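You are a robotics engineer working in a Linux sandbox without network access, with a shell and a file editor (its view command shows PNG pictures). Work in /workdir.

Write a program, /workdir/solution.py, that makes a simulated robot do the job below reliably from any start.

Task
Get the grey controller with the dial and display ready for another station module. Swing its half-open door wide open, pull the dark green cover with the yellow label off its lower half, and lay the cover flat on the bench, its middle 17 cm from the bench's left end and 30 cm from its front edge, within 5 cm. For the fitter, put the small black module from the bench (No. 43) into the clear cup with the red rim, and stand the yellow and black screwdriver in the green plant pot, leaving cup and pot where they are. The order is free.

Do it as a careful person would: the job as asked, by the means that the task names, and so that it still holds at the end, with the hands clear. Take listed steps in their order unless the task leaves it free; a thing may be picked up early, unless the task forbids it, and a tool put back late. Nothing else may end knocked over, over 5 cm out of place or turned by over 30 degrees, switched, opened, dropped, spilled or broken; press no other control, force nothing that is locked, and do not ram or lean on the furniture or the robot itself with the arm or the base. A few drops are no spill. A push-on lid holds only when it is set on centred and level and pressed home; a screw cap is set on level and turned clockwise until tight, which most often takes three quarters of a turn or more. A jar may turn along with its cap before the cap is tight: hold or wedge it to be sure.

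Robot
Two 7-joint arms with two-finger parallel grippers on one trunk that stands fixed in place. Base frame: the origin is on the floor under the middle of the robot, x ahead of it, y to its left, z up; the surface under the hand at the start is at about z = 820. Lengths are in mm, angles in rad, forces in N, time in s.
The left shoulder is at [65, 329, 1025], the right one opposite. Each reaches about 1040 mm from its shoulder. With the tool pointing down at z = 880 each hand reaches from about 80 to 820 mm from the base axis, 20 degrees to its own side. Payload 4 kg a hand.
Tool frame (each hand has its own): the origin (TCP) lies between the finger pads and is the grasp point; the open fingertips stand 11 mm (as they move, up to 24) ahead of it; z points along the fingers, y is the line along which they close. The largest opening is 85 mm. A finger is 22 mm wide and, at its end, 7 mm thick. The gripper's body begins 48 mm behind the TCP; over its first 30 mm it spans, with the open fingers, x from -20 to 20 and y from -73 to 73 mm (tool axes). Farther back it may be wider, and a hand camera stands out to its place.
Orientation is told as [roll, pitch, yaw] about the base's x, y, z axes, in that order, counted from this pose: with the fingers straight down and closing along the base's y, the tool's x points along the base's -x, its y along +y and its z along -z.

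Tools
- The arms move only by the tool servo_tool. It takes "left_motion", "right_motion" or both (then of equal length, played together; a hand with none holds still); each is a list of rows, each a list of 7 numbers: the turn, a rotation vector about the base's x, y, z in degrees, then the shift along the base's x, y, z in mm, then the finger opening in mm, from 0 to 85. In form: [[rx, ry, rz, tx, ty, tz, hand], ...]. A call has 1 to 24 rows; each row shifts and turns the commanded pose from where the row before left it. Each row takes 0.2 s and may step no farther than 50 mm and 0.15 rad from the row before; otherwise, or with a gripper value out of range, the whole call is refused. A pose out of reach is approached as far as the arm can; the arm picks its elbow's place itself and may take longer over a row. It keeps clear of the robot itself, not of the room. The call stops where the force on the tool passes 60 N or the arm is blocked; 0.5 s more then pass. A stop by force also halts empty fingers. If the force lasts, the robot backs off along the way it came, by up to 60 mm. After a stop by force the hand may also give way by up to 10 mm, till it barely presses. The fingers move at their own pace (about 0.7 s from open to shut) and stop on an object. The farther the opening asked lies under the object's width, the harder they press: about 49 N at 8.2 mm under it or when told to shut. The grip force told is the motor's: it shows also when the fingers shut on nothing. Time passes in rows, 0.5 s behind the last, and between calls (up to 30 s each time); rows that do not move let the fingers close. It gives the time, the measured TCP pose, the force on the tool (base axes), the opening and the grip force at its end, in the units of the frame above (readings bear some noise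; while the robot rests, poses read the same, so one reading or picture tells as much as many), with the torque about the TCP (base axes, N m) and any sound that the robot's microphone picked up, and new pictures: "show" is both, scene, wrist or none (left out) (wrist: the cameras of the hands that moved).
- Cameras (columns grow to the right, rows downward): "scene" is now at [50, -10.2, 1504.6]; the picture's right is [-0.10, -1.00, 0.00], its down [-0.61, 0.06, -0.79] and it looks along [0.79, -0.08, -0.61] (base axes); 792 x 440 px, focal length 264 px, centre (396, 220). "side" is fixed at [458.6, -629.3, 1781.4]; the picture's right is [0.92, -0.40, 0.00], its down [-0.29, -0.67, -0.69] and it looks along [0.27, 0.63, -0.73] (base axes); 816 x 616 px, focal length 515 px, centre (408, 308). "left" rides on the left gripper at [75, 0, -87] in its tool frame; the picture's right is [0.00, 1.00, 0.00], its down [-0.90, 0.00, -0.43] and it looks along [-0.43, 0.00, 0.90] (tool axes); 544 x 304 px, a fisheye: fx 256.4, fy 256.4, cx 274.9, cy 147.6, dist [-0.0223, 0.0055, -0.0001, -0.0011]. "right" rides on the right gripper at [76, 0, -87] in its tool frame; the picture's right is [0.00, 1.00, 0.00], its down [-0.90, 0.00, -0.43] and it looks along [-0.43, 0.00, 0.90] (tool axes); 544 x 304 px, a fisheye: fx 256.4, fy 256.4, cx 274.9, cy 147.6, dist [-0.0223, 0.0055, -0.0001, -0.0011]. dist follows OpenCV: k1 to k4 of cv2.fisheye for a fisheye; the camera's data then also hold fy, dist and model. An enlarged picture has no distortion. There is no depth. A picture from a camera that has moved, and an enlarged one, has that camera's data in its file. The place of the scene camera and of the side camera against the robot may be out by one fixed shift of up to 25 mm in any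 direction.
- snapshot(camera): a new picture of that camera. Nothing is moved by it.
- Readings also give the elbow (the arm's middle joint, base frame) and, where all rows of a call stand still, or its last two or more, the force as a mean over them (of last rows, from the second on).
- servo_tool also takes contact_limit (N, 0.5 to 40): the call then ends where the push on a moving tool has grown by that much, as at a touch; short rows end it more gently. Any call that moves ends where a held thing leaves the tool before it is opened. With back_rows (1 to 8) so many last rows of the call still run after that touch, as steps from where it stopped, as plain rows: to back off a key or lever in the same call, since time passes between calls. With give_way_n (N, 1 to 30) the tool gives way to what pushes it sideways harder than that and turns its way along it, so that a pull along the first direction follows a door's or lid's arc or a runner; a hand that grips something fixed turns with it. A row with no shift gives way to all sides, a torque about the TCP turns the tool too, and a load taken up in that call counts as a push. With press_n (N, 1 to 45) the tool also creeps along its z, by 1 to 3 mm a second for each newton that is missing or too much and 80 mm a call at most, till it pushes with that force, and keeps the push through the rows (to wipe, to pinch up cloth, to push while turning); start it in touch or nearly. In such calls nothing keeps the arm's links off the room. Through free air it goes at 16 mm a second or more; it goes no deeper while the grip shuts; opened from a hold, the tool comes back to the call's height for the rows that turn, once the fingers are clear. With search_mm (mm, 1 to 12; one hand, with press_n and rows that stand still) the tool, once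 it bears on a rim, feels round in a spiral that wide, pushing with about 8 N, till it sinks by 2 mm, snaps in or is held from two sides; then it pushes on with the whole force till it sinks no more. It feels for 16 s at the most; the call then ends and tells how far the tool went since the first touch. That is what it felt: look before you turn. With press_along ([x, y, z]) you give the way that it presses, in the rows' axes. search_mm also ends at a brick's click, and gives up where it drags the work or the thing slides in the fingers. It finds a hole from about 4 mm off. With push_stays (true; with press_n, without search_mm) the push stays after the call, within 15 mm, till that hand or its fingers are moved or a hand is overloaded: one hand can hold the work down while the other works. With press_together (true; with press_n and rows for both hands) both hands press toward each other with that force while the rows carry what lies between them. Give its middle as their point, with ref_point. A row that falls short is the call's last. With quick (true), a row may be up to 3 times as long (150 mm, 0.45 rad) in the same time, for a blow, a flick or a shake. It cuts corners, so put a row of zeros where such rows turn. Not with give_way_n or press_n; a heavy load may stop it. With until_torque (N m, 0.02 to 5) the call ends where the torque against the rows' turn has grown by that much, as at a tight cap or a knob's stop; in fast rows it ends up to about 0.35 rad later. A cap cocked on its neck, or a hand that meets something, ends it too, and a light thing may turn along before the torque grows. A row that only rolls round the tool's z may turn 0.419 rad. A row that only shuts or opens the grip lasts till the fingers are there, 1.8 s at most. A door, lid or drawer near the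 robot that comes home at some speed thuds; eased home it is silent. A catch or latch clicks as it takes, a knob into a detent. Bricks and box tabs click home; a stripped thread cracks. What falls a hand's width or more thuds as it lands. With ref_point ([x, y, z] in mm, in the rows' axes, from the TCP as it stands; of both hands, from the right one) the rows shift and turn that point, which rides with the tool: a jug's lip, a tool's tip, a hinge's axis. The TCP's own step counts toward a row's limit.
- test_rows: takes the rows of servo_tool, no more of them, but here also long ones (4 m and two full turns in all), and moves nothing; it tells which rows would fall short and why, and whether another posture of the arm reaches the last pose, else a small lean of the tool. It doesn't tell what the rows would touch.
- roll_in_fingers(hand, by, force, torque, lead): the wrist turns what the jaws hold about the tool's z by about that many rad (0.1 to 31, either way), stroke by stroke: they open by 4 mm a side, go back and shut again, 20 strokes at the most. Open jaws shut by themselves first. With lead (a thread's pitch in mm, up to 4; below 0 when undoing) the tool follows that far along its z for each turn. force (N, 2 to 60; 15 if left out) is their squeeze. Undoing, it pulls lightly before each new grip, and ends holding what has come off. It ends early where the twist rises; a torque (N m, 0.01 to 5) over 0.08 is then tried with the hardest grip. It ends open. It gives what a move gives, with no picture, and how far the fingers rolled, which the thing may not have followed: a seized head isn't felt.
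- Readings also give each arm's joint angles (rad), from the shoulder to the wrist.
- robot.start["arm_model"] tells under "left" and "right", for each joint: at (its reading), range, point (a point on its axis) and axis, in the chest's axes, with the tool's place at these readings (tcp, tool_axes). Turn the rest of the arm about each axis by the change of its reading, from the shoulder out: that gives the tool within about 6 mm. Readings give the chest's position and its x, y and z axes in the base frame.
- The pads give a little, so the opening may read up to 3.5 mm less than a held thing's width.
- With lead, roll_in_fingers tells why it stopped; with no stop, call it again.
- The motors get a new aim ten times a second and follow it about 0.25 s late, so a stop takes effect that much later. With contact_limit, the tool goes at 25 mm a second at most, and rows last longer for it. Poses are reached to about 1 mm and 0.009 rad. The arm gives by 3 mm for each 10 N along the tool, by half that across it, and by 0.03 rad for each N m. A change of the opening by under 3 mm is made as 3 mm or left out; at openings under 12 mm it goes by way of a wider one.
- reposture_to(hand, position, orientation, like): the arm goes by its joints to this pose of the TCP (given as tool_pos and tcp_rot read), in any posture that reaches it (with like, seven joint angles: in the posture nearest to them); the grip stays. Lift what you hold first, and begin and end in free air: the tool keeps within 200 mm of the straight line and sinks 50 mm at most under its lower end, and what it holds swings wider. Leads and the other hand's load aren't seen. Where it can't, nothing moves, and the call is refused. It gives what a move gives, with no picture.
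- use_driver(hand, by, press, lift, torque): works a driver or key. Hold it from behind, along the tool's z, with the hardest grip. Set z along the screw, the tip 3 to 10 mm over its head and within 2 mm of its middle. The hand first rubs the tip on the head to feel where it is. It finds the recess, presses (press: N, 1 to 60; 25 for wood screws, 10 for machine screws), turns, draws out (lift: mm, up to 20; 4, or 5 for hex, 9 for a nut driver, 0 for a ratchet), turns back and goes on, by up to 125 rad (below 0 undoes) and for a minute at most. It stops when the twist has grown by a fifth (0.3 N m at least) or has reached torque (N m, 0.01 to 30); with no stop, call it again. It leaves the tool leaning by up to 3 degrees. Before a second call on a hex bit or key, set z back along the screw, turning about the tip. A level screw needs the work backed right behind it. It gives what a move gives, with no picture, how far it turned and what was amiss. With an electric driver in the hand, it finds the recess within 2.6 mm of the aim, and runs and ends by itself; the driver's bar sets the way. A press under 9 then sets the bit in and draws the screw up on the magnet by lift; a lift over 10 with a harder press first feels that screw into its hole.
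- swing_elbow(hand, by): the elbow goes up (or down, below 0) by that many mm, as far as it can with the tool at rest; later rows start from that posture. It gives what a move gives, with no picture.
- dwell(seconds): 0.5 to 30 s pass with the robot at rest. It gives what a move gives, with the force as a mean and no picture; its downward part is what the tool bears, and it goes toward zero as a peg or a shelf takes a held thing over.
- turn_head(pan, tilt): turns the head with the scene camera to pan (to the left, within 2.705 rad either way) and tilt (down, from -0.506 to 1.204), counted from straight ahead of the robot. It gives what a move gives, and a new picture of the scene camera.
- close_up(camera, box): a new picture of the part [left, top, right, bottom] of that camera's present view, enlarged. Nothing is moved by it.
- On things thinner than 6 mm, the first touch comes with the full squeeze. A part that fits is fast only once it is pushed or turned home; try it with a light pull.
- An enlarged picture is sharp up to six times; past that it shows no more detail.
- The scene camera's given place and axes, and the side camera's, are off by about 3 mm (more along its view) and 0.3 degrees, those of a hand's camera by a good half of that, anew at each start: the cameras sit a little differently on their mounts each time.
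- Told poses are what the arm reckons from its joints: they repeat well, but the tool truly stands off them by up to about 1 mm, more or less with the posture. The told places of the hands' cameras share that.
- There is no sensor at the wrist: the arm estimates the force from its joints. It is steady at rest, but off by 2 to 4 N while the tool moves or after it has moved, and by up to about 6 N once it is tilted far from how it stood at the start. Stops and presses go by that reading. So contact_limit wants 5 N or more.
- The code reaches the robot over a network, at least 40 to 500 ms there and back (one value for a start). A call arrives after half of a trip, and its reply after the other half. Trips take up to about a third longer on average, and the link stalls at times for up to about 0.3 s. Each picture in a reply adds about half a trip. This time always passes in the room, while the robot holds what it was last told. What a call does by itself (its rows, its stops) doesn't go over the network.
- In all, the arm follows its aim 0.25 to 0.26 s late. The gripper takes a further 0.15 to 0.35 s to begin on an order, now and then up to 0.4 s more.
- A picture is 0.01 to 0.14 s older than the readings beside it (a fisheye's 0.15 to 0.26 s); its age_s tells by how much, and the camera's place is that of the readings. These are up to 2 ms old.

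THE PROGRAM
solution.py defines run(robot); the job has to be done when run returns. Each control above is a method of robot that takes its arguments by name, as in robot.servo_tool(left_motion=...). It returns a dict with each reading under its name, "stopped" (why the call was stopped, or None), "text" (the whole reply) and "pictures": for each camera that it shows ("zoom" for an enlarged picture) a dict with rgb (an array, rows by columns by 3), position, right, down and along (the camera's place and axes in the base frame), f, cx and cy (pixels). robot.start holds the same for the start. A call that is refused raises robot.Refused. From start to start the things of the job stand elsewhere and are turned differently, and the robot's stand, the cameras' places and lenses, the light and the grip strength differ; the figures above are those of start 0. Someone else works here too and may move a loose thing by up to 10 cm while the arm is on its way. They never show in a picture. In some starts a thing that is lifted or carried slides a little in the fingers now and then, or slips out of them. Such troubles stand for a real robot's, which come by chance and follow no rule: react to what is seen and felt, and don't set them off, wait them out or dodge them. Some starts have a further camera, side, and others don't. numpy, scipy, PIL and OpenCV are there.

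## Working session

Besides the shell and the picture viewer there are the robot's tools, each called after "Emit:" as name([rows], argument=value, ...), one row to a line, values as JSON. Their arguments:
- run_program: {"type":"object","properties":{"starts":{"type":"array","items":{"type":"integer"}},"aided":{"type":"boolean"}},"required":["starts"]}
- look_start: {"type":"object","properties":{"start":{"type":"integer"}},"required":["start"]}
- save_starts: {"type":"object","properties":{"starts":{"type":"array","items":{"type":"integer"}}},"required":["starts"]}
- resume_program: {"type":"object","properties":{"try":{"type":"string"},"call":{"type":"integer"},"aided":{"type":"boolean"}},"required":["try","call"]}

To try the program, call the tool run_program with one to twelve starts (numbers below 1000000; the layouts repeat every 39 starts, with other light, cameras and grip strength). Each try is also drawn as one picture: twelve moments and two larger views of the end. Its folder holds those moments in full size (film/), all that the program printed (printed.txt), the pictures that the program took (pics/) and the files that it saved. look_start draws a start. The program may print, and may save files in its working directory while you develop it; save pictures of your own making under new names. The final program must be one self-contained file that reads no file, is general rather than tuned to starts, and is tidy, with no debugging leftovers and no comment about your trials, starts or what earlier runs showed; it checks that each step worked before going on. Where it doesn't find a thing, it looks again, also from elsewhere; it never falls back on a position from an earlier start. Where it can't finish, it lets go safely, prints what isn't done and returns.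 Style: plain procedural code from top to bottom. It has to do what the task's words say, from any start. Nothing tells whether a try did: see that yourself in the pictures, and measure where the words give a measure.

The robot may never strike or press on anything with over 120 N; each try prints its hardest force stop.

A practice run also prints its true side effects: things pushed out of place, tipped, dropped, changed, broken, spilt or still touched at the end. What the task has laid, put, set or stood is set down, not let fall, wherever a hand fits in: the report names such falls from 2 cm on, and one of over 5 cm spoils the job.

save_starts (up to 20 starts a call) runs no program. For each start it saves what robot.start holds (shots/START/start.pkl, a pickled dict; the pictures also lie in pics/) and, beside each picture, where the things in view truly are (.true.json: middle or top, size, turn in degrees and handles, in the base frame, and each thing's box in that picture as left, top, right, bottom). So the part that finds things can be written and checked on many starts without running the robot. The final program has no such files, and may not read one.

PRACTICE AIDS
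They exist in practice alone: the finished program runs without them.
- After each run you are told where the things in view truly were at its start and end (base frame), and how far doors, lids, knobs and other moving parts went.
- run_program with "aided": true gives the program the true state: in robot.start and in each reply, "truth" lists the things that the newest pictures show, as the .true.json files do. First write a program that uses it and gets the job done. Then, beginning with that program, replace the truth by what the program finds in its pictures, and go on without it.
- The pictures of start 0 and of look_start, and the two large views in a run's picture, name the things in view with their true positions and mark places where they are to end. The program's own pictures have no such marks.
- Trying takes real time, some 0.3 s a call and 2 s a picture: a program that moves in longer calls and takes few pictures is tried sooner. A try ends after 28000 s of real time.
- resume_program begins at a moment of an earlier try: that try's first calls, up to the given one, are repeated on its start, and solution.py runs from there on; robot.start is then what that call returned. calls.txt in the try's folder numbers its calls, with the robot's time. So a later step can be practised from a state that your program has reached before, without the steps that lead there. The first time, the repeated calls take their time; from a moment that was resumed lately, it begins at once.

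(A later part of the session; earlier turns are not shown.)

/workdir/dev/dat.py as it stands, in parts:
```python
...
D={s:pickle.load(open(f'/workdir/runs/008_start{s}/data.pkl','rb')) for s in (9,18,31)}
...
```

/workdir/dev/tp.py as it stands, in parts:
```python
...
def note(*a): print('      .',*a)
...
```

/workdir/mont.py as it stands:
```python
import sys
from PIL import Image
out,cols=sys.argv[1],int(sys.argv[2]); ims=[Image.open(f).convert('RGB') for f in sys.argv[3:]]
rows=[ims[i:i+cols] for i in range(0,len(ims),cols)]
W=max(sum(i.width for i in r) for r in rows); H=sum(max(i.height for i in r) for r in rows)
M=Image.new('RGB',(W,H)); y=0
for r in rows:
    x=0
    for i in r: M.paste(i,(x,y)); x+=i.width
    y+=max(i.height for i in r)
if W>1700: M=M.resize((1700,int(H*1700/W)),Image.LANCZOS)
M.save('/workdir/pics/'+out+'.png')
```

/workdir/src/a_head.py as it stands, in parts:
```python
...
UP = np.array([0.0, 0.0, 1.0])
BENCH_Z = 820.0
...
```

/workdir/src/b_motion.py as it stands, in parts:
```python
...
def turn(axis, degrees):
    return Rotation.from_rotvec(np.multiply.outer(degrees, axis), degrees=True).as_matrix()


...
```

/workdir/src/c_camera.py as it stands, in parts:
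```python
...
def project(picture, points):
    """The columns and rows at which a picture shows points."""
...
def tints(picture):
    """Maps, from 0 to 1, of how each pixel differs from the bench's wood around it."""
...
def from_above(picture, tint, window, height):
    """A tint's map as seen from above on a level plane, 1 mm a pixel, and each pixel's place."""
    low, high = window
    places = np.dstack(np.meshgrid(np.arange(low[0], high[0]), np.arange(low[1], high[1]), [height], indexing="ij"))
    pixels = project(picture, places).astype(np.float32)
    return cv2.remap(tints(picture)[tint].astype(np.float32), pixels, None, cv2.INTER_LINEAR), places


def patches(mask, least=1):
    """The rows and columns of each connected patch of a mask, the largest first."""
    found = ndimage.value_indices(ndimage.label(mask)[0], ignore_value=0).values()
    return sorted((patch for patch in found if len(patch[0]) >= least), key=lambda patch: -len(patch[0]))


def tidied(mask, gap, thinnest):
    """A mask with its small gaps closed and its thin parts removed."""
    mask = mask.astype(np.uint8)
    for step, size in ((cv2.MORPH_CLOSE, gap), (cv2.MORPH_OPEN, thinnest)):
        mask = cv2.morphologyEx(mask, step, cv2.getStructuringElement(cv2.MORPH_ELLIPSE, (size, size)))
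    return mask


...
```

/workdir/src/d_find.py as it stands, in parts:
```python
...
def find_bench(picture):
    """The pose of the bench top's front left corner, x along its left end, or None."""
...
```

```bash
cd /workdir; cat src/c_camera.py src/d_find.py
```

```text
# ---------------------------------------------------------------- cameras

def project(picture, points):
    """The columns and rows at which a picture shows points."""
    offsets = points - picture["position"]
    across = np.stack([offsets @ picture["right"], offsets @ picture["down"]], -1)
    depth = (offsets @ picture["along"])[..., None]
    if picture.get("model") == "fisheye":
        radius = np.linalg.norm(across, axis=-1, keepdims=True) + 1e-9
        angle = np.arctan2(radius, depth)
        scale = angle * np.polyval([*picture["dist"][::-1], 1], angle ** 2) / radius
    else:
        scale = 1 / np.maximum(depth, 1)
    return [picture["cx"] - 0.5, picture["cy"] - 0.5] + picture["f"] * scale * across


def sight_line(picture, pixel):
    """The direction in which a picture without distortion looks at a pixel."""
    return unit(picture["f"] * picture["along"] + (pixel[0] + 0.5 - picture["cx"]) * picture["right"]
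                + (pixel[1] + 0.5 - picture["cy"]) * picture["down"])


def look(camera):
    return call("snapshot", camera=camera)["pictures"][camera]


def face(point):
    """Turns the head to a point and gives its picture."""
    way = point - state["robot"].start["pictures"]["scene"]["position"] * UP
    tilt = min(np.arctan2(-way[2], np.hypot(*way[:2])), 1.2)
    picture = call("turn_head", pan=float(np.arctan2(way[1], way[0])), tilt=float(tilt))["pictures"]["scene"]
    return dict(picture, position=picture["position"] + state["head shift"])


def enlarge(camera, picture, points):
    """A close-up that shows these points, given the camera's present picture."""
    size = np.array(picture["rgb"].shape[1::-1])
    pixels = project(picture, points)
    low = np.clip(pixels.min(0), 0, size - 30)
    high = np.clip(pixels.max(0), low + 30, size)
    zoom = call("close_up", camera=camera, box=[*map(int, low), *map(int, high)])["pictures"]["zoom"]
    return dict(zoom, position=picture["position"]) if camera == "scene" else zoom


def ramp(values, none, full):
    return np.clip((values - none) / (full - none), 0, 1)


def tints(picture):
    """Maps, from 0 to 1, of how each pixel differs from the bench's wood around it."""
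    if "tints" not in picture:
        rgb = cv2.GaussianBlur(picture["rgb"].astype(np.float32), (0, 0), 0.6) + 10
        red, green, blue = cv2.split(rgb)
        chroma = np.log(np.dstack([red / green, green / blue]))
        woody = (np.abs(chroma - [0.11, 0.22]) < 0.13).all(2) & (green > 70)
        usual = np.median(rgb[woody], 0) if woody.any() else np.array([210, 185, 150])
        woody = (np.abs(chroma + np.diff(np.log(usual))) < [0.06, 0.09]).all(2) & (green > 0.45 * usual[1])
        weighted = np.dstack([rgb, np.ones_like(red)]) * woody[..., None]
        nearby = cv2.blur(cv2.blur(weighted, (61, 61)), (61, 61)) + 0.02 * np.append(usual, 1)
        wood = nearby[..., :3] / nearby[..., 3:]
        against = np.log(rgb / wood)
        brightness = np.exp(against.max(2))
        greenness = ramp(np.log(green / np.maximum(red, blue)), 0.15, 0.35)
        picture["tints"] = {
            "top": (np.log(red / blue) > 0.75 * np.log(usual[0] / usual[2])) & (red > 0.55 * usual[0]),
            "warm": ramp((red - blue) / (wood[..., 0] - wood[..., 2]), 0.4, 0.7),
            "dark": ramp(brightness, 0.72, 0.52) * (1 - greenness) * ramp(np.log(blue / red), 0.6, 0.4),
            "green": greenness,
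            "yellow": ramp(against[..., 1] - against[..., 2], 0.1, 0.25) * (red > 0.9 * green) * (brightness > 0.4),
            "red": ramp(against @ [1, -1.54, 0.54], 0.03, 0.15),
        }
    return picture["tints"]


def from_above(picture, tint, window, height):
    """A tint's map as seen from above on a level plane, 1 mm a pixel, and each pixel's place."""
    low, high = window
    places = np.dstack(np.meshgrid(np.arange(low[0], high[0]), np.arange(low[1], high[1]), [height], indexing="ij"))
    pixels = project(picture, places).astype(np.float32)
    return cv2.remap(tints(picture)[tint].astype(np.float32), pixels, None, cv2.INTER_LINEAR), places


def patches(mask, least=1):
    """The rows and columns of each connected patch of a mask, the largest first."""
    found = ndimage.value_indices(ndimage.label(mask)[0], ignore_value=0).values()
    return sorted((patch for patch in found if len(patch[0]) >= least), key=lambda patch: -len(patch[0]))


def tidied(mask, gap, thinnest):
    """A mask with its small gaps closed and its thin parts removed."""
    mask = mask.astype(np.uint8)
    for step, size in ((cv2.MORPH_CLOSE, gap), (cv2.MORPH_OPEN, thinnest)):
        mask = cv2.morphologyEx(mask, step, cv2.getStructuringElement(cv2.MORPH_ELLIPSE, (size, size)))
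    return mask


def footprint(places):
    """The middle, length, width and bearing of the least level rectangle round some places."""
    middle, sides, angle = cv2.minAreaRect(places[:, :2].astype(np.float32))
    return np.array([*middle, places[0, 2]]), max(sides), min(sides), angle + 90 * (sides[1] > sides[0])


def covered(picture, sums, points):
    """The total of a map, given summed along its rows, inside the outline of points; and that area."""
    corners = cv2.convexHull(project(picture, points).astype(np.float32))[:, 0].astype(float)
    sides = np.roll(corners, -1, 0) - corners
    spots = corners + np.linspace(0.0125, 0.9875, 40)[:, None, None] * sides
    values = ndimage.map_coordinates(sums, [spots[..., 1], np.minimum(spots[..., 0] - 0.5, sums.shape[1] - 1)], order=1)
    return values.mean(0) @ sides[:, 1], spots[..., 0].mean(0) @ sides[:, 1]


def fit_outline(picture, parts, pose_of, guesses, steps):
    """Fits a thing's convex parts, each given as (points, map of what speaks for it), to a picture.

    Gives the pose, the total that its parts cover and each part's mean.
    """
    summed = [(points, np.cumsum(weights, 1, dtype=float)) for points, weights in parts]

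    def shares(values):
        return np.array([covered(picture, sums, placed(points, pose_of(values))) for points, sums in summed])

    def misfit(values):
        return -shares(values)[:, 0].sum()

    first = np.array(min(guesses, key=misfit), float)
    options = {"initial_simplex": np.vstack([first, first + np.diag(steps)]), "xatol": 0.1, "fatol": np.inf}
    best = optimize.minimize(misfit, first, method="Nelder-Mead", options=options).x
    totals, areas = shares(best).T
    return pose_of(best), totals.sum(), totals / areas


# ---------------------------------------------------------------- the things

# The cover, from the middle of its face: x to the right, y up, z out of the face.
COVER = block([-106, -52.5, -3], [106, 52.5, 0])
COVER_LABEL = block([-14, 30.8, 0], [86, 46.2, 0])
COVER_LOGO = block([36.7, -45, 0], [49.3, -32.4, 0])
COVER_FIN = np.array([0, -24.5, 0])
DOOR_HINGE = np.array([-190, 0, 4])
# The module, from its middle: x toward its label's end, z up through its ridge.
MODULE = block([-22, -11, -13], [22, 11, 9.5])
MODULE_LABEL = block([4.5, -8.5, 9.5], [18, 8.5, 9.5])
MODULE_RIDGE = np.array([-2.2, 0, 9.5])
# The screwdriver, from the middle of its black grip: z toward its tip.
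DRIVER_GRIP = rings((-33, 16), (8, 16), (33, 12))
DRIVER_CAP = rings((-48, 8), (-43, 14), (-34, 16))
DRIVER_NECK = rings((34, 12), (50, 13), (56, 10))
DRIVER_SHAFT = rings((58, 3), (166, 3))
DRIVER_TIP = 166.0
POT = rings((0, 46), (104, 62), (120, 65))
CUP_HEIGHT, CUP_RADIUS = 95.0, 40.0


def around(place, reach):
    return place[:2] - reach, place[:2] + reach


def find_bench(picture):
    """The pose of the bench top's front left corner, x along its left end, or None."""
    seen, places = from_above(picture, "top", ([120, -700], [800, 650]), BENCH_Z)
    for rows, columns in patches(tidied(seen > 0.5, 9, 21), 150000)[:1]:
        left = [places[row, columns[rows == row].max()] for row in np.unique(rows)[80:440:8]]
        front = [places[rows[columns == column].min(), column] for column in np.unique(columns)[-760:-80:8]]
        yaws = np.arange(-25, 25, 0.1)
        across = np.array(left) @ turn(UP, yaws)[..., 1].T
        along = np.array(front) @ turn(UP, yaws)[..., 0].T
        scatter = np.abs(np.vstack([edge - np.median(edge, 0) for edge in (across, along)])).clip(0, 8).mean(0)
        best = scatter.argmin()
        if scatter[best] < 4:
            axes = turn(UP, yaws[best])
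            return axes @ [np.median(along[:, best]), np.median(across[:, best]), BENCH_Z], axes
    return None


def cover_marks(picture):
    """The pixels of the yellow patches in a picture, and those of the teal ones."""
    red, green, blue = cv2.split(cv2.GaussianBlur(picture["rgb"].astype(np.float32), (0, 0), 0.7))
    marks = []
    for strength in (np.minimum(red, green) - 1.3 * blue, np.minimum(green, blue) - 1.1 * red):
        peak = cv2.dilate(strength, np.ones((11, 11)))
        mask = tidied((strength > peak / 2) & (peak > 22), 5, 1)
        marks.append([np.column_stack(patch[::-1]) for patch in patches(mask, 30)[:25]])
    return marks


def outline_measures(pixels):
    """An outline's centre, and its half length along columns and rows if it lies about level."""
    moments = cv2.moments(cv2.convexHull(pixels.astype(np.float32)))
    column, row, wide, skew = np.array([moments[key] for key in ("m10", "m01", "mu20", "mu11")]) / (moments["m00"] + 1e-6)
    return np.array([column, row, np.sqrt(3 * wide), skew * np.sqrt(3 / (wide + 1e-6))])


def guess_covers(picture, axes):
    """Rough poses of an upright cover with these axes: one for each yellow strip on a dark ground."""
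    guesses = []
    for pixels in cover_marks(picture)[0]:
        column, row, half_length, _ = outline_measures(pixels)
        sight = sight_line(picture, (column, row))
        label = COVER_LABEL - COVER_LABEL.mean(0)
        at_a_metre = outline_measures(project(picture, placed(label, (picture["position"] + 1000 * sight, axes))))
        distance = 1000 * at_a_metre[2] / (half_length + 0.5)
        pose = (picture["position"] + distance * sight - axes @ COVER_LABEL.mean(0), axes)
        ground = cv2.getRectSubPix(picture["rgb"], (5, 5), project(picture, pose[0]).tolist())
        if 500 < distance < 1500 and np.ptp(pixels[:, 1]) < 0.7 * half_length and ground.mean() < 90:
            guesses.append(pose)
    return guesses


def find_cover(picture, guess, free_to_tip=False):
    """The cover's pose near a guess, from its label and logo in a close-up, or None."""
    def pose_of(values):
        return guess[0] + values[:3], guess[1] @ Rotation.from_rotvec(values[3:], degrees=True).as_matrix()

    def misfit(values, seen):
        label, logo = (outline_measures(project(picture, placed(mark, pose_of(values)))) for mark in (COVER_LABEL, COVER_LOGO))
        return np.r_[(np.r_[label, logo[:2]] - seen) * 50 / seen[2], values[3:] * [0.01 if free_to_tip else 1, 1, 1]]

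    labels, logos = cover_marks(picture)
    fits = [optimize.least_squares(misfit, np.ones(6), diff_step=0.01, max_nfev=30,
                                   args=[np.r_[outline_measures(label) + [0, 0, 0.5, 0], outline_measures(logo)[:2]]])
            for label in labels[:4] for logo in logos[:4]]
    fits = [fit for fit in fits if fit.cost < 4 and np.linalg.norm(fit.x[:3]) < 150]
    return pose_of(min(fits, key=lambda fit: fit.cost).x) if fits else None


def find_laid_cover(picture, window):
    """The pose of the cover if it lies on the bench with its label up, or None."""
    dark, places = from_above(picture, "dark", window, BENCH_Z + 3)
    yellow = from_above(picture, "yellow", window, BENCH_Z + 3)[0]
    for patch in patches(tidied(dark > 0.5, 23, 61), 14000):
        middle, length, width, yaw = footprint(places[patch])
        for axes in turn(UP, [yaw, yaw + 180]):
            spots = placed(np.linspace([0, 38.5, 0], [80, 38.5, 0], 30), (middle, axes)) - places[0, 0]
            labelled = ndimage.map_coordinates(cv2.dilate(yellow, np.ones((9, 9))), spots.T[:2], order=1).mean() > 0.6
            if labelled and 185 < length < 250 and 80 < width < 140:
                tint = tints(picture)
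                parts = [(COVER, 2 * (tint["dark"] + tint["yellow"]) - 1), (COVER_LABEL, 6 * tint["yellow"] - 3)]
                return fit_outline(picture, parts, lambda v: (middle + [v[0], v[1], 0], turn(UP, v[2]) @ axes),
                                   [[0, 0, 0]], [3, 3, 2])[0]
    return None


def door_pose(mount, angle):
    """The door's pose at the height of the cover's middle: x from the hinge outward, y into its face."""
    yaw = bearing(mount[1][:, 0]) - angle
    return placed(DOOR_HINGE, mount), np.column_stack([heading(yaw), heading(yaw - 90), -UP])


def find_door(picture, mount):
    """How many degrees the door is open, from the white sheet inside it, or None."""
    light = np.log(cv2.GaussianBlur(picture["rgb"].min(2).astype(np.float32), (0, 0), 0.7) + 10)

    def border(margin):
        near, far, top, bottom = 27 - margin, 204 + margin, -133 - margin, 5 + margin
        corners = np.array([[near, 14, top], [far, 14, top], [far, 14, bottom], [near, 14, bottom]])
        return np.linspace(corners, np.roll(corners, 1, 0), 20)

    def contrast(angle):
        bands = np.array([border(margin) for margin in (-1, -3, -5, -7, 1, 3, 5, 7)])
        pixels = project(picture, placed(bands, door_pose(mount, angle)))
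        values = ndimage.map_coordinates(light, [pixels[..., 1], pixels[..., 0]], order=1)
        return np.clip(values[:4] - values[4:], -0.4, 0.4).mean()

    angle = max(np.arange(30, 171, 0.5), key=contrast)
    return angle if contrast(angle) > 0.15 else None


def find_cup(picture, window):
    """The pose of the foot of the cup with the red rim, or None."""
    red, places = from_above(picture, "red", window, BENCH_Z + CUP_HEIGHT - 3)
    off_rim = np.hypot(*np.mgrid[-52:53, -52:53]) - (CUP_RADIUS - 0.7)
    rim, beside = np.exp(-(off_rim / 1.8) ** 2), np.exp(-((np.abs(off_rim) - 9) / 2) ** 2)
    match = cv2.filter2D(red, -1, rim / rim.sum() - beside / beside.sum(), borderType=cv2.BORDER_CONSTANT)
    best = np.unravel_index(match.argmax(), match.shape)
    note("cup", match[best])
    return (np.array([*places[best][:2], BENCH_Z]), np.eye(3)) if match[best] > 0.2 else None


def find_pot(picture, window):
    """The pose of the green pot's foot, or None."""
    green, places = from_above(picture, "green", window, BENCH_Z + 70)
    tint = tints(picture)
    weights = tint["green"] - tint["warm"] * (1 - tint["yellow"])
    for patch in patches(tidied(green > 0.5, 9, 15), 6000)[:3]:
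        pose, _, means = fit_outline(picture, [(POT, weights)], lambda v: (np.array([*v, BENCH_Z]), np.eye(3)),
                                     [places[patch].mean(0)[:2]], [10, 10])
        note("pot", means)
        if means[0] > 0.45:
            return pose
    return None


def find_screwdriver(picture, window, pot=None):
    """The screwdriver's pose, lying on the bench or leaning on the pot's rim, or None."""
    def lying(values):
        return np.array([*values[:2], BENCH_Z + 15.5]), axes_from(heading(values[2]), UP)

    def standing(values):
        axes = leaning(values[0], np.clip(values[1], 8, 45))
        rim = pot[0] + 118 * UP - 61 * heading(values[0])
        return rim + 13 * axes[:, 0] - (DRIVER_TIP + (116 + 13 * axes[2, 0]) / axes[2, 2]) * axes[:, 2] + [*values[2:], 0], axes

    tint = tints(picture)
    black = 0.3 + 0.7 * tint["dark"] - 1.3 * np.maximum(tint["warm"], tint["green"])
    yellow = 2 * tint["yellow"] - 1 + 0.7 * tint["dark"]
    parts = [(DRIVER_GRIP, black), (DRIVER_CAP, yellow), (DRIVER_NECK, yellow), (DRIVER_SHAFT, black + 0.5)]
    dark, places = from_above(picture, "dark", window, BENCH_Z + 15.5)
    fits = []
    for patch in patches(tidied(dark > 0.4, 7, 15), 900):
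        middle, length, _, yaw = footprint(places[patch])
        if length < 130:
            fits.append(fit_outline(picture, parts, lying, [[*middle[:2], yaw + a] for a in range(0, 360, 4)], [4, 4, 3]))
    if pot is not None:
        guesses = [[way, lean, 0, 0] for way in range(0, 360, 10) for lean in (15, 25, 38)]
        fit = fit_outline(picture, parts[:3], lambda v: standing([*v[:2], *np.clip(v[2:], -6, 6)]), guesses, [6, 4, 2, 2])
        fits.append(fit)
    note("driver", [(f[0][0], round(f[1]), f[2]) for f in fits if f[2][1:3].max() > -0.3])
    fits = [fit for fit in fits if fit[2][0] > 0.2 and fit[2][1:3].mean() > 0]
    return max(fits, key=lambda fit: fit[1])[0] if fits else None


def guess_modules(picture, window):
    """The places of dark patches of about the module's size."""
    dark, places = from_above(picture, "dark", window, BENCH_Z + 14)
    prints = [footprint(places[patch]) for patch in patches(tidied(dark > 0.5, 5, 11), 350)]
    return [middle for middle, length, width, _ in prints if length < 90 and width < 65]


def find_module(picture, guess):
    """The module's pose near a place, on its foot or tumbled, and how well that fits, up to 1."""
    tint = tints(picture)
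    body = 0.2 + 0.8 * tint["dark"] - 1.2 * np.maximum(tint["warm"], tint["green"]) * (1 - tint["dark"])
    label = 1 - 1.5 * tint["dark"] - 2 * tint["warm"]
    fits = []
    for height, tipped, parts in ((17, turn([0, 1, 0], -10), [(MODULE, body), (MODULE_LABEL, label)]),
                                  (11, turn([1, 0, 0], 90), [(MODULE, body)]),
                                  (22, turn([0, 1, 0], 90), [(MODULE, body)])):
        guesses = [[*(guess[:2] + shift), yaw] for yaw in range(0, 360, 20) for shift in itertools.product((-6, 0, 6), repeat=2)]
        fits.append(fit_outline(picture, parts, lambda v: (np.array([*v[:2], BENCH_Z + height]), turn(UP, v[2]) @ tipped),
                                guesses, [3, 3, 8]))
    note("module", [(round(f[1]), f[2]) for f in fits])
    pose, _, means = max(fits, key=lambda fit: fit[1])
    return pose, means[0]
```

```bash
cd /workdir; cat dev/dat.py dev/tp.py dev/log.py dev/t1.py dev/r1.py dev/r2.py dev/r3.py dev/fake.py
```

```text
import pickle,sys,numpy as np
from PIL import Image
sys.path.insert(0,'/workdir')
import glob
for f in sorted(glob.glob('/workdir/src/*.py')): exec(compile(open(f).read(),f,'exec'))
np.set_printoptions(precision=1,suppress=True,linewidth=200)
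D={s:pickle.load(open(f'/workdir/runs/008_start{s}/data.pkl','rb')) for s in (9,18,31)}
def onplane(p,uv,P,n):
    d=sight_line(p,uv); return p['position']+d*((P-p['position'])@n)/(d@n)
from dat import *
import time
np.set_printoptions(precision=2)
def note(*a): print('      .',*a)
def err(p,t,yaw=None): return None if p is None else ((p[0]-t['centre'])[:2].round(1),None if yaw is None else round((bearing(p[1][:,yaw[0]])-t['yaw']-yaw[1]+180)%360-180,1))
for s,d in D.items():
    T,G=d['T'],d['G']; t0=time.time(); print('=====',s)
    b=find_bench(d['bench']); print('bench',b[0]-(G+[-300,170,0]),bearing(b[1][:,0]))
    ax=axes_from(-b[1][:,0],-b[1][:,1]); cov=G+[390,-150,403.5]
    g=guess_covers(d['wall'],ax); print('guess',[x[0]-cov for x in g])
    c1=find_cover(d['wallz'],g[0]); c2=find_cover(d['lookz'],c1); print('cover',c1[0]-cov,c2[0]-cov)
    for k in d:
        if k.startswith(('wall','bench','z ')): d[k]['position']=d[k]['position']+c2[0]-c1[0]
    b=find_bench(d['bench']); print('bench',b[0]-(G+[-300,170,0]),bearing(b[1][:,0]),'door',find_door(d['look'],c2),find_door(d['wall2z'],c2),find_door(d['wall2'],c2))
    W=(G[:2]+[-330,-800],G[:2]+[340,200])
    for k in('bench','benchL','cup'): print('cup',k,err(find_cup(d[k],W),T['catch cup']))
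    for k in('benchR',): pot=find_pot(d[k],W); print('pot',k,err(pot,T['plastic plant pot']))
    sd=dict(T['flat screwdriver']); sd['centre']=np.array(sd['centre'])-59*heading(sd['yaw'])
    for k in('benchL','sd'): print('sd',k,err(find_screwdriver(d[k],W,pot),sd,(2,0)))
    m=T['station module']; gs=guess_modules(d['benchL'],W); print('mods',[(x-m['centre'])[:2] for x in gs])
    g=min(gs,key=lambda x:np.linalg.norm(x-m['centre']))
    for k in('benchL','z station module','mod','modz'): print('mod',k,err(find_module(d[k],g)[0],m,(0,90)))
    print(time.time()-t0)


# ---- dev logging
import time as _time
np.set_printoptions(precision=2,suppress=True,linewidth=200)
_call=call
def call(name,**a):
    try: r=_call(name,**a)
    except Exception as e:
        print('  !!',name,e); raise
    state['n']=state.get('n',0)+1
    for t in r.get('truth') or []: state.setdefault('T',{})[t['name']]=t
    h=a.get('hand') or ('left' if 'left_motion' in a else 'right' if 'right_motion' in a else None)
    if h: print(f"  [{state['n']}] {r['time_s']} {name[:5]} {h[0]} p{r[h+'_tool_pos']} w{r[h+'_width']} g{r[h+'_finger_force']} F{r[h+'_ft_force']}",('dq %.3f'%np.abs(np.array(a['like'])-r[h+'_joint angles']).max()) if 'like' in a else '',r['stopped'] or '',[l for l in r['text'].split('\n') if not l.startswith(('left_','right_','chest','head','time','left joints','right joints','stopped'))] or '')
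    return r
def snap(cam,P,half=60):
    c=call('snapshot',camera=cam)['pictures'][cam]
    d=np.array(P)-c['position']; z=d@c['along']; u=c['cx']+c['f']*(d@c['right'])/z; v=c['cy']+c['f']*(d@c['down'])/z
    H,W=c['rgb'].shape[:2]
    call('close_up',camera=cam,box=[int(max(0,u-half)),int(max(0,v-half*.75)),int(min(W,u+half)),int(min(H,v+half*.75))]); print('  snap',state['n'])
def setup(robot):
    state.update(robot=robot,readings=dict(robot.start),left=85.,right=85.)
    T={t['name']:t for t in robot.start['truth']}; state['T']=T
    piv=np.array(T['controller door']['pivot']); G=np.array([piv[0]-386,piv[1]-40,820.])
    room['trunk']=solid([0,0,800],[0,0,800],radius=130)
    room['stand']=solid([0,0,450],[140,420,450])
    room['bench']=solid(G+[100,-600,-400],[400,770,400])
    room['board']=solid(G+[480,-600,400],[105,770,400])
    room['door']=solid(piv+heading(-90-T['controller door']['now'])*152,[155,25,125],-90-T['controller door']['now'])
    room['cup']=solid(T['catch cup']['centre'],[0,0,48],radius=40)
    room['pot']=solid(T['plastic plant pot']['centre'],[0,0,60],radius=65)
    return T,piv,G
def door(piv):
    route=[]
    for a in np.linspace(68,158,13):
        R=axes_from(heading(np.interp(a,[70,160],[30,10])),heading(-90))
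        tip=piv+heading(-90-a)*255+heading(-180-a)*14; tip[2]=1330
        route.append((tip-TIPS*R[:,2],R))
    route=[backed(route[0],100)]+route+[backed(route[-1],100)]
    t=_time.time(); c=choose([route],[0],touching=('door',)); print(c,_time.time()-t)
    h=c[1]; grip(h,0); print(take_posture(h,c[2]))
    move(h,route[:2])
    for i in range(2,14,3):
        move(h,route[i:i+3],pace=15)
    move(h,route[-1:]); room['door']=solid(piv+heading(-90-160)*152,[155,25,125],-90-160)
    take_posture(h,PARKED)
def run(robot):
    T,piv,G=setup(robot)
    for h in HANDS:
        t=_time.time(); print(take_posture(h,PARKED),_time.time()-t)
    call('turn_head',pan=0,tilt=0.75)
    door(piv)
    call('snapshot',camera='scene')
    R=leaning(0,90); face=G+[390,-150,1197-820]
    hold=(face-(TIPS+2.5)*R[:,2],R)
    D=leaning(0,0); lay=(G+[-26.5,0,3+2.5+TIPS],D)
    route=[backed(hold,110),hold,backed(hold,130),raised(lay,170),lay]
    c=choose([route],[0],touching=('board',)); print(c); h=c[1]
    grip(h,30); take_posture(h,c[2]); call('snapshot',camera=h)
    move(h,[backed(hold,20)]); move(h,[hold],pace=8); grip(h,0); snap('side',face,50)
    for i in range(4):
        move(h,[backed(tool_pose(h),6)],pace=3)
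    snap('side',face,70)
    move(h,route[2:3],pace=20,show='wrist'); print(state['T']['terminal cover'])
    move(h,route[3:4],pace=25,show='wrist'); print(state['T']['terminal cover'])
    move(h,[raised(lay,15)],pace=25)
    move(h,[raised(lay,-6)],pace=3,contact_limit=6)
    grip(h,30); move(h,[raised(lay,150)],show='both')
def screw(T,off=0,lean=20):
    sd=T['flat screwdriver']; P=np.array(T['plastic plant pot']['centre']); d=heading(sd['yaw'])
    tip=np.array(sd['centre'])+107*d; g=tip-160*d
    routes=[];costs=[];info=[]
    for tilt,side,az,roll in itertools.product((0,20,35),(1,-1),range(-90,91,30),(0,90,-90,180)):
        R=leaning(sd['yaw'],tilt,side); hold=(g-(9-tilt*0.15)*R[:,2],R)
        A=leaning(az,90-tilt,-side)  # screwdriver straight down
        ld=heading(az+180+roll)
        R2=turn(np.cross(UP,ld),lean)@A
        foot=np.array([P[0],P[1],829])+off*ld
        put=(foot-R2@R.T@(tip-hold[0]),R2)
        routes.append([backed(hold,130),hold,raised(hold,200),raised(put,150),put,backed(put,70)]); costs.append(abs(tilt-20)/10+abs(roll)/60); info.append((tilt,side,az,roll))
    t=_time.time(); c=choose(routes,costs); print(c,info[c[0]],_time.time()-t); r=routes[c[0]]; h=c[1]
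    grip(h,60); take_posture(h,c[2]); call('snapshot',camera=h)
    move(h,r[1:2],pace=20); grip(h,0); snap('side',g,60)
    move(h,r[2:4],pace=25,show='both'); print(state['T']['flat screwdriver'])
    move(h,[raised(r[4],15)],pace=20); move(h,[raised(r[4],-12)],pace=3,contact_limit=6); snap('side',P+50*UP,80); print(state['T']['flat screwdriver'])
    grip(h,40); grip(h,60); move(h,r[5:],pace=10,show='wrist'); print(state['T']['flat screwdriver'])
    move(h,[raised(r[5],100)]); take_posture(h,PARKED); snap('scene',P+50*UP,60); print(state['T']['flat screwdriver'])
def run(robot):
    T,piv,G=setup(robot)
    for h in HANDS: take_posture(h,PARKED)
    call('turn_head',pan=0,tilt=0.75)
    door(piv)
    C=np.array(T['catch cup']['centre']); C[2]=915
    m=T['station module']; yaw=m['yaw']+90
    M=leaning(yaw,10); top=np.array(m['centre'])-9.5*M[:,2]
    routes=[];costs=[];info=[]
    for side,tilt,az,t2 in itertools.product((1,-1),(0,10,-10),range(-60,61,30),(0,8,16)):
        R=axes_from(M[:,2],side*M[:,1]); R=turn(R[:,1],tilt)@R
        hold=(top-(TIPS+1.5+abs(tilt)*.15)*R[:,2],R)
        R2=leaning(az,t2); put=(C+10*R2[:,2],R2)
        routes.append([backed(hold,100),hold,raised(hold,130),backed(put,85),put]); costs.append(abs(tilt)+t2/2); info.append((side,tilt,az,t2))
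    c=choose(routes,costs,touching=('cup',)); print(c,info[c[0]]); r=routes[c[0]]; h=c[1]
    take_posture(h,c[2]); move(h,r[2:4])
    for w in (28,22,12,6):
        grip(h,w); move(h,[backed(r[4],15)],pace=20); move(h,[backed(r[4],-45)],pace=3,contact_limit=5,show='wrist'); print('depth',w,915-tool_pose(h)[0][2]+TIPS,state['T']['catch cup']); move(h,r[3:4],pace=20)
    grip(h,22); move(h,[r[2],r[0]],show='wrist'); move(h,r[1:2],pace=10); grip(h,0); snap('side',top,40)
    move(h,r[2:4],pace=25,show='wrist'); print(state['T']['station module'])
    move(h,[r[4]],pace=15);  move(h,[backed(r[4],-45)],pace=3,contact_limit=5,show='wrist'); print(state['T']['station module']); snap('side',C,50)
    move(h,[backed(tool_pose(h),5)],pace=3); grip(h,12); move(h,r[3:4],pace=10,show='wrist'); print(state['T']['station module'])
    take_posture(h,PARKED)
    screw(T)
import pickle
def run(robot):
    T,piv,G=setup(robot); state['head shift']=np.zeros(3); D={'T':dict(T),'G':G}
    for h in HANDS: take_posture(h,PARKED)
    cov=G+[390,-150,1223.5-820]
    D['wall']=p=face(np.array([900,0,1200.])); D['wallz']=enlarge('scene',p,cov,75)
    D['bench']=p=face(np.array([480,-50,820.]))
    D['benchL']=enlarge('scene',p,G+[0,-100,0],300); D['benchR']=enlarge('scene',p,G+[0,-450,0],300)
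    for n,r in(('station module',60),('catch cup',80)): D['z '+n]=enlarge('scene',p,np.array(T[n]['centre']),r)
    routes=[[(cov+[-220,-40,0],leaning(b,t))] for b in (15,25) for t in (100,)]
    c=choose(routes,[0,0]); h=c[1]; take_posture(h,c[2]); D['look']=p=look(h); D['lookz']=enlarge(h,p,cov,110); take_posture(h,PARKED)
    door(piv)
    D['wall2']=p=face(piv); D['wall2z']=enlarge('scene',p,piv+[0,80,0],200)
    m=T['station module']; M=leaning(m['yaw']+90,10); top=np.array(m['centre'])-9.5*M[:,2]
    routes=[[backed((top,turn(M[:,0],t)@axes_from(M[:,2],s*M[:,1])),90)] for s in(1,-1) for t in(0,15,-15)]
    c=choose(routes,[0,9,9]*2); h=c[1]; take_posture(h,c[2]); D['mod']=p=look(h); D['modz']=enlarge(h,p,top,45)
    C=np.array(T['catch cup']['centre'])
    c=choose([[backed((C,leaning(a,t)),125)] for a in(-30,30) for t in(0,20)],[0,1,0,1])
    if c[1]!=h: take_posture(h,PARKED)
    h=c[1]; take_posture(h,c[2]); grip(h,5); D['cup']=p=look(h); D['cupz']=enlarge(h,p,C+45*UP,65); grip(h,60)
    sd=T['flat screwdriver']; g=np.array(sd['handles'][0])
    c=choose([[backed((g,leaning(sd['yaw'],20,s)),140)] for s in(1,-1)],[0,0])
    if c[1]!=h: take_posture(h,PARKED)
    h=c[1]; take_posture(h,c[2]); D['sd']=p=look(h); D['sdz']=enlarge(h,p,g,150)
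    pickle.dump(D,open('data.pkl','wb'))
import pickle,sys,numpy as np
sys.path.insert(0,'/workdir')
from summ import truth
class Fake:
    class Refused(Exception): pass
    def __init__(s,n,ns):
        s.start=pickle.load(open(f'/workdir/shots/{n}/start.pkl','rb')); T=truth(n); T.pop('goal'); s.start['truth']=list(T.values()); s.r=dict(s.start); s.ns=ns
    def reposture_to(s,hand,position,orientation,like):
        q0=np.array(s.r[hand+'_joint angles']); P=s.ns['forward'](hand,np.linspace(q0,like,20))[0]
        print(hand,np.round(like,2),np.round(position),'stray',np.linalg.norm(P-np.linspace(P[0],P[-1],20),axis=1).max().round(),'sag',(min(P[0,2],P[-1,2])-P[:,2].min()).round())
        s.r.update({hand+'_joint angles':like,hand+'_tool_pos':position,hand+'_tcp_rot':orientation}); return s.r
```

```bash
cd /workdir/dev; cat > v1.py <<'E'
from dat import *
ims=[]
for s,d in D.items():
    p=d['bench']; t=tints(p)
    seen,places=from_above(p,'top',([120,-700],[800,650]),BENCH_Z)
    m=tidied(seen>0.5,9,21)
    print([len(x[0]) for x in patches(m,1000)])
    ims.append(np.hstack([p['rgb'],np.dstack([t['top']*255]*3).astype('u1')]))
Image.fromarray(np.vstack(ims)).save('../pics/v1.png')
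E
python3 v1.py
```

```text
[184330, 90454, 46729, 3246]
[327399, 52351, 18697, 12986, 3928, 1720, 1592]
[442397, 47339, 1653]
```

View /workdir/pics/v1.png

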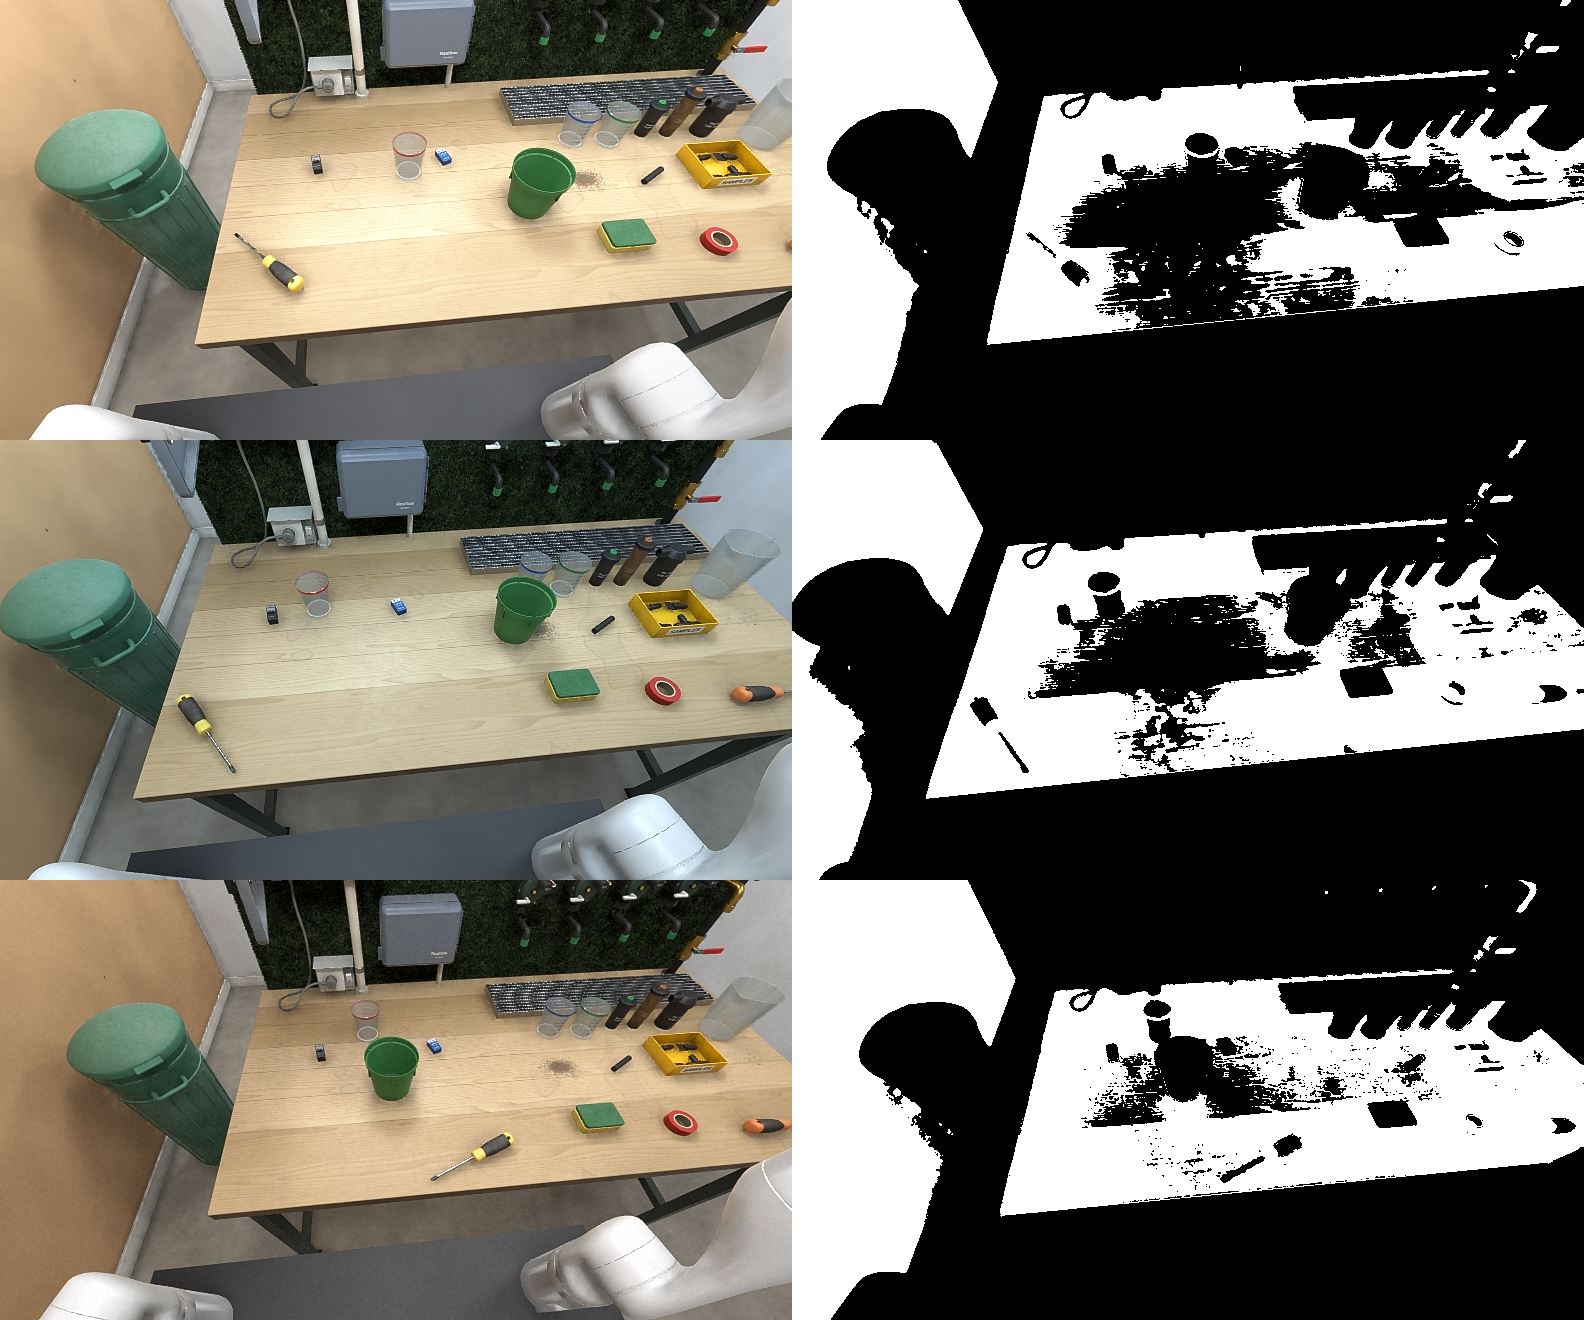

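```bash
cd /workdir/dev; cat > v1.py <<'E'
from dat import *
for s,d in D.items():
    p=d['bench']; G=d['G']; rgb=cv2.GaussianBlur(p['rgb'].astype('f4'),(0,0),1.)
    print(s, p['position'])
    for n,o in dict(glare=(0,-300),corner=(-260,130),front=(-270,-400),back=(300,100),floorF=(-380,-300),floorF2=(-380,-600),floorL=(-250,230),bin=(0,280),floorB=(350,230)).items():
        u,v=project(p,G+[*o,0]).astype(int); c=rgb[v,u]+10
        print('   ',n,c-10,np.round(np.log([c[0]/c[1],c[1]/c[2]]),2).tolist(),round(c[0]-c[2]))
E
python3 v1.py; cd ..; python3 mont.py m1 4 $(for i in 0 2 3 4 7 8 10 11 12 13 14 15 16 17 19 20 21 22 23 24; do echo shots/$i/pics/*scene.png; done)
```

```text
9 [  30.6   -8.9 1475.6]
    glare [253.4 246.3 211.6] [0.029999999329447746, 0.15000000596046448] 42
    corner [235.4 204.9 160. ] [0.12999999523162842, 0.23000000417232513] 75
    front [245.1 222.8 182.9] [0.09000000357627869, 0.1899999976158142] 62
    back [181.5 154.3 115.1] [0.15000000596046448, 0.27000001072883606] 66
    floorF [111.2 107.1 101.6] [0.029999999329447746, 0.05000000074505806] 10
    floorF2 [107.  100.8  92. ] [0.05000000074505806, 0.07999999821186066] 15
    floorL [113.1 105.9  97.1] [0.05999999865889549, 0.07999999821186066] 16
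    bin [68.  87.5 76.2] [-0.2199999988079071, 0.11999999731779099] -8
    floorB [163.2 157.5 148.3] [0.029999999329447746, 0.05999999865889549] 15
18 [  30.7   -8.9 1475.8]
    glare [213.8 208.8 183.5] [0.019999999552965164, 0.11999999731779099] 30
    corner [181.8 168.7 135.7] [0.07000000029802322, 0.20000000298023224] 46
    front [199.7 190.4 161.8] [0.05000000074505806, 0.15000000596046448] 38
    back [132.2 119.7  93.5] [0.09000000357627869, 0.23000000417232513] 39
    floorF [90.2 90.7 85.7] [-0.0, 0.05000000074505806] 5
    floorF2 [83.6 85.1 82.2] [-0.019999999552965164, 0.029999999329447746] 1
    floorL [73.3 75.7 72.5] [-0.029999999329447746, 0.03999999910593033] 1
    bin [47.  67.8 61.5] [-0.3100000023841858, 0.07999999821186066] -15
    floorB [116.9 122.3 120.8] [-0.03999999910593033, 0.009999999776482582] -4
31 [  30.8   -9.1 1475.8]
    glare [220.2 194.9 161. ] [0.11999999731779099, 0.18000000715255737] 59
    corner [201.2 170.5 129.9] [0.1599999964237213, 0.25] 71
    front [226.1 195.8 155.4] [0.14000000059604645, 0.2199999988079071] 71
    back [145.9 118.4  87.2] [0.1899999976158142, 0.2800000011920929] 59
    floorF [103.1  94.9  83.7] [0.07999999821186066, 0.10999999940395355] 19
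    floorF2 [95.4 88.4 78.4] [0.07000000029802322, 0.10999999940395355] 17
    floorL [94.9 86.6 78.2] [0.07999999821186066, 0.09000000357627869] 17
    bin [44.8 66.  53.3] [-0.33000001311302185, 0.18000000715255737] -8
    floorB [131.6 123.6 114.3] [0.05999999865889549, 0.07000000029802322] 17
```

View /workdir/pics/m1.png

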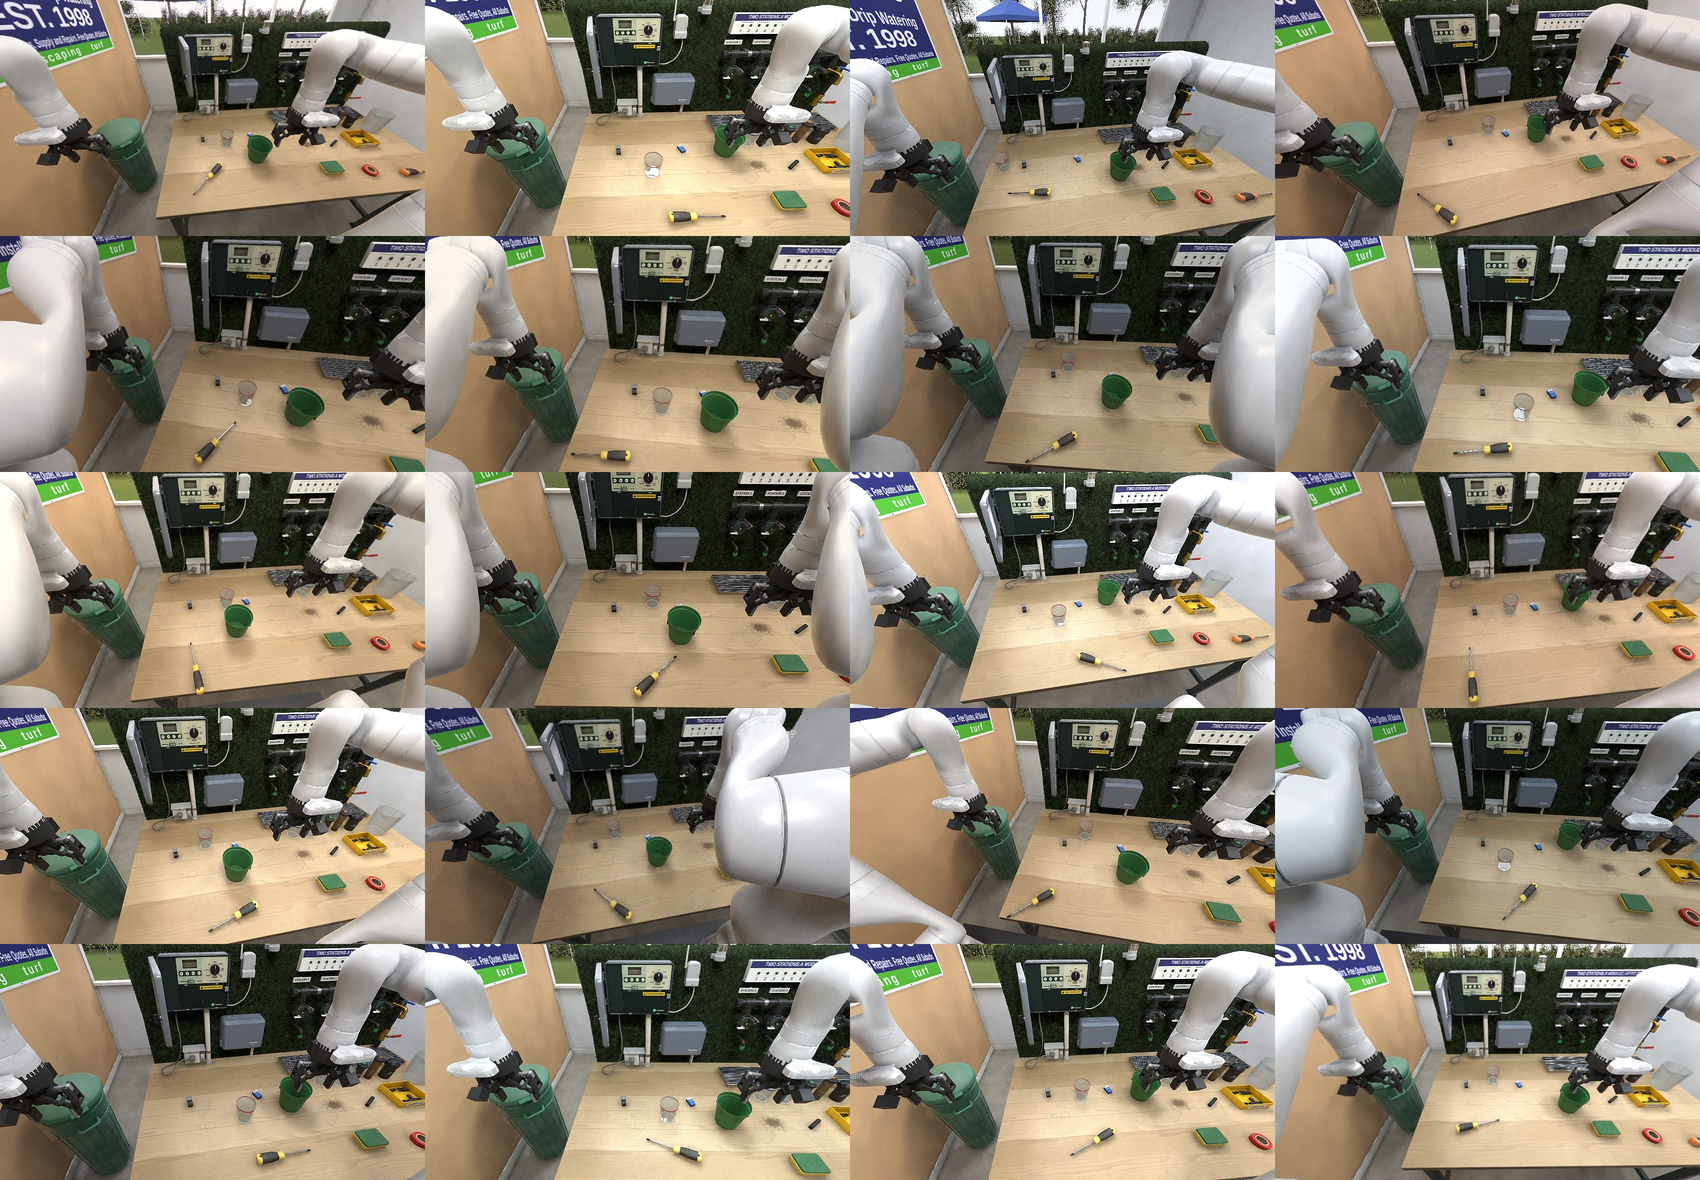

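```bash
cd /workdir; python3 - <<'E'
import re
p='src/c_camera.py'; s=open(p).read()
s=s.replace('''            "top": (np.log(red / blue) > 0.75 * np.log(usual[0] / usual[2])) & (red > 0.55 * usual[0]),
''','''            "light": (red / np.percentile(red, 90)) ** 2,
''')
open(p,'w').write(s)
p='src/d_find.py'; s=open(p).read()
a=s.index('def find_bench'); b=s.index('def cover_marks')
s=s[:a]+'''def find_bench(picture):
    """The pose of the bench top's front left corner, x along its left end, or None."""
    light, places = from_above(picture, "light", ([100, -600], [800, 700]), BENCH_Z)
    rise_ahead, rise_left = np.gradient(cv2.GaussianBlur(light, (0, 0), 2))
    edges = [(places[step > 0.02], step[step > 0.02].clip(0, 0.06)) for step in (rise_ahead, -rise_left)]
    fits = []
    for axes in turn(UP, np.arange(-20, 20, 0.2)):
        votes = [np.convolve(np.bincount((spots @ across + 1000.5).astype(int), steps, 3000), np.hanning(9), "same")
                 for (spots, steps), across in zip(edges, axes.T)]
        fits.append((np.max(votes, 1), (axes @ [*(np.argmax(votes, 1) - 1000), BENCH_Z], axes)))
    strengths, corner = max(fits, key=lambda fit: fit[0].sum())
    note("bench", strengths)
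    return corner if strengths.min() > 30 else None


'''+s[b:]
open(p,'w').write(s)
E
cd dev; python3 tp.py
```

```text
===== 9Traceback (most recent call last):
  File "/workdir/dev/tp.py", line 8, in <module>
    b=find_bench(d['bench']); print('bench',b[0]-(G+[-300,170,0]),bearing(b[1][:,0]))
  File "/workdir/src/d_find.py", line 40, in find_bench
    note("bench", strengths)
    ^^^^
NameError: name 'note' is not defined. Did you mean: 'None'?
```

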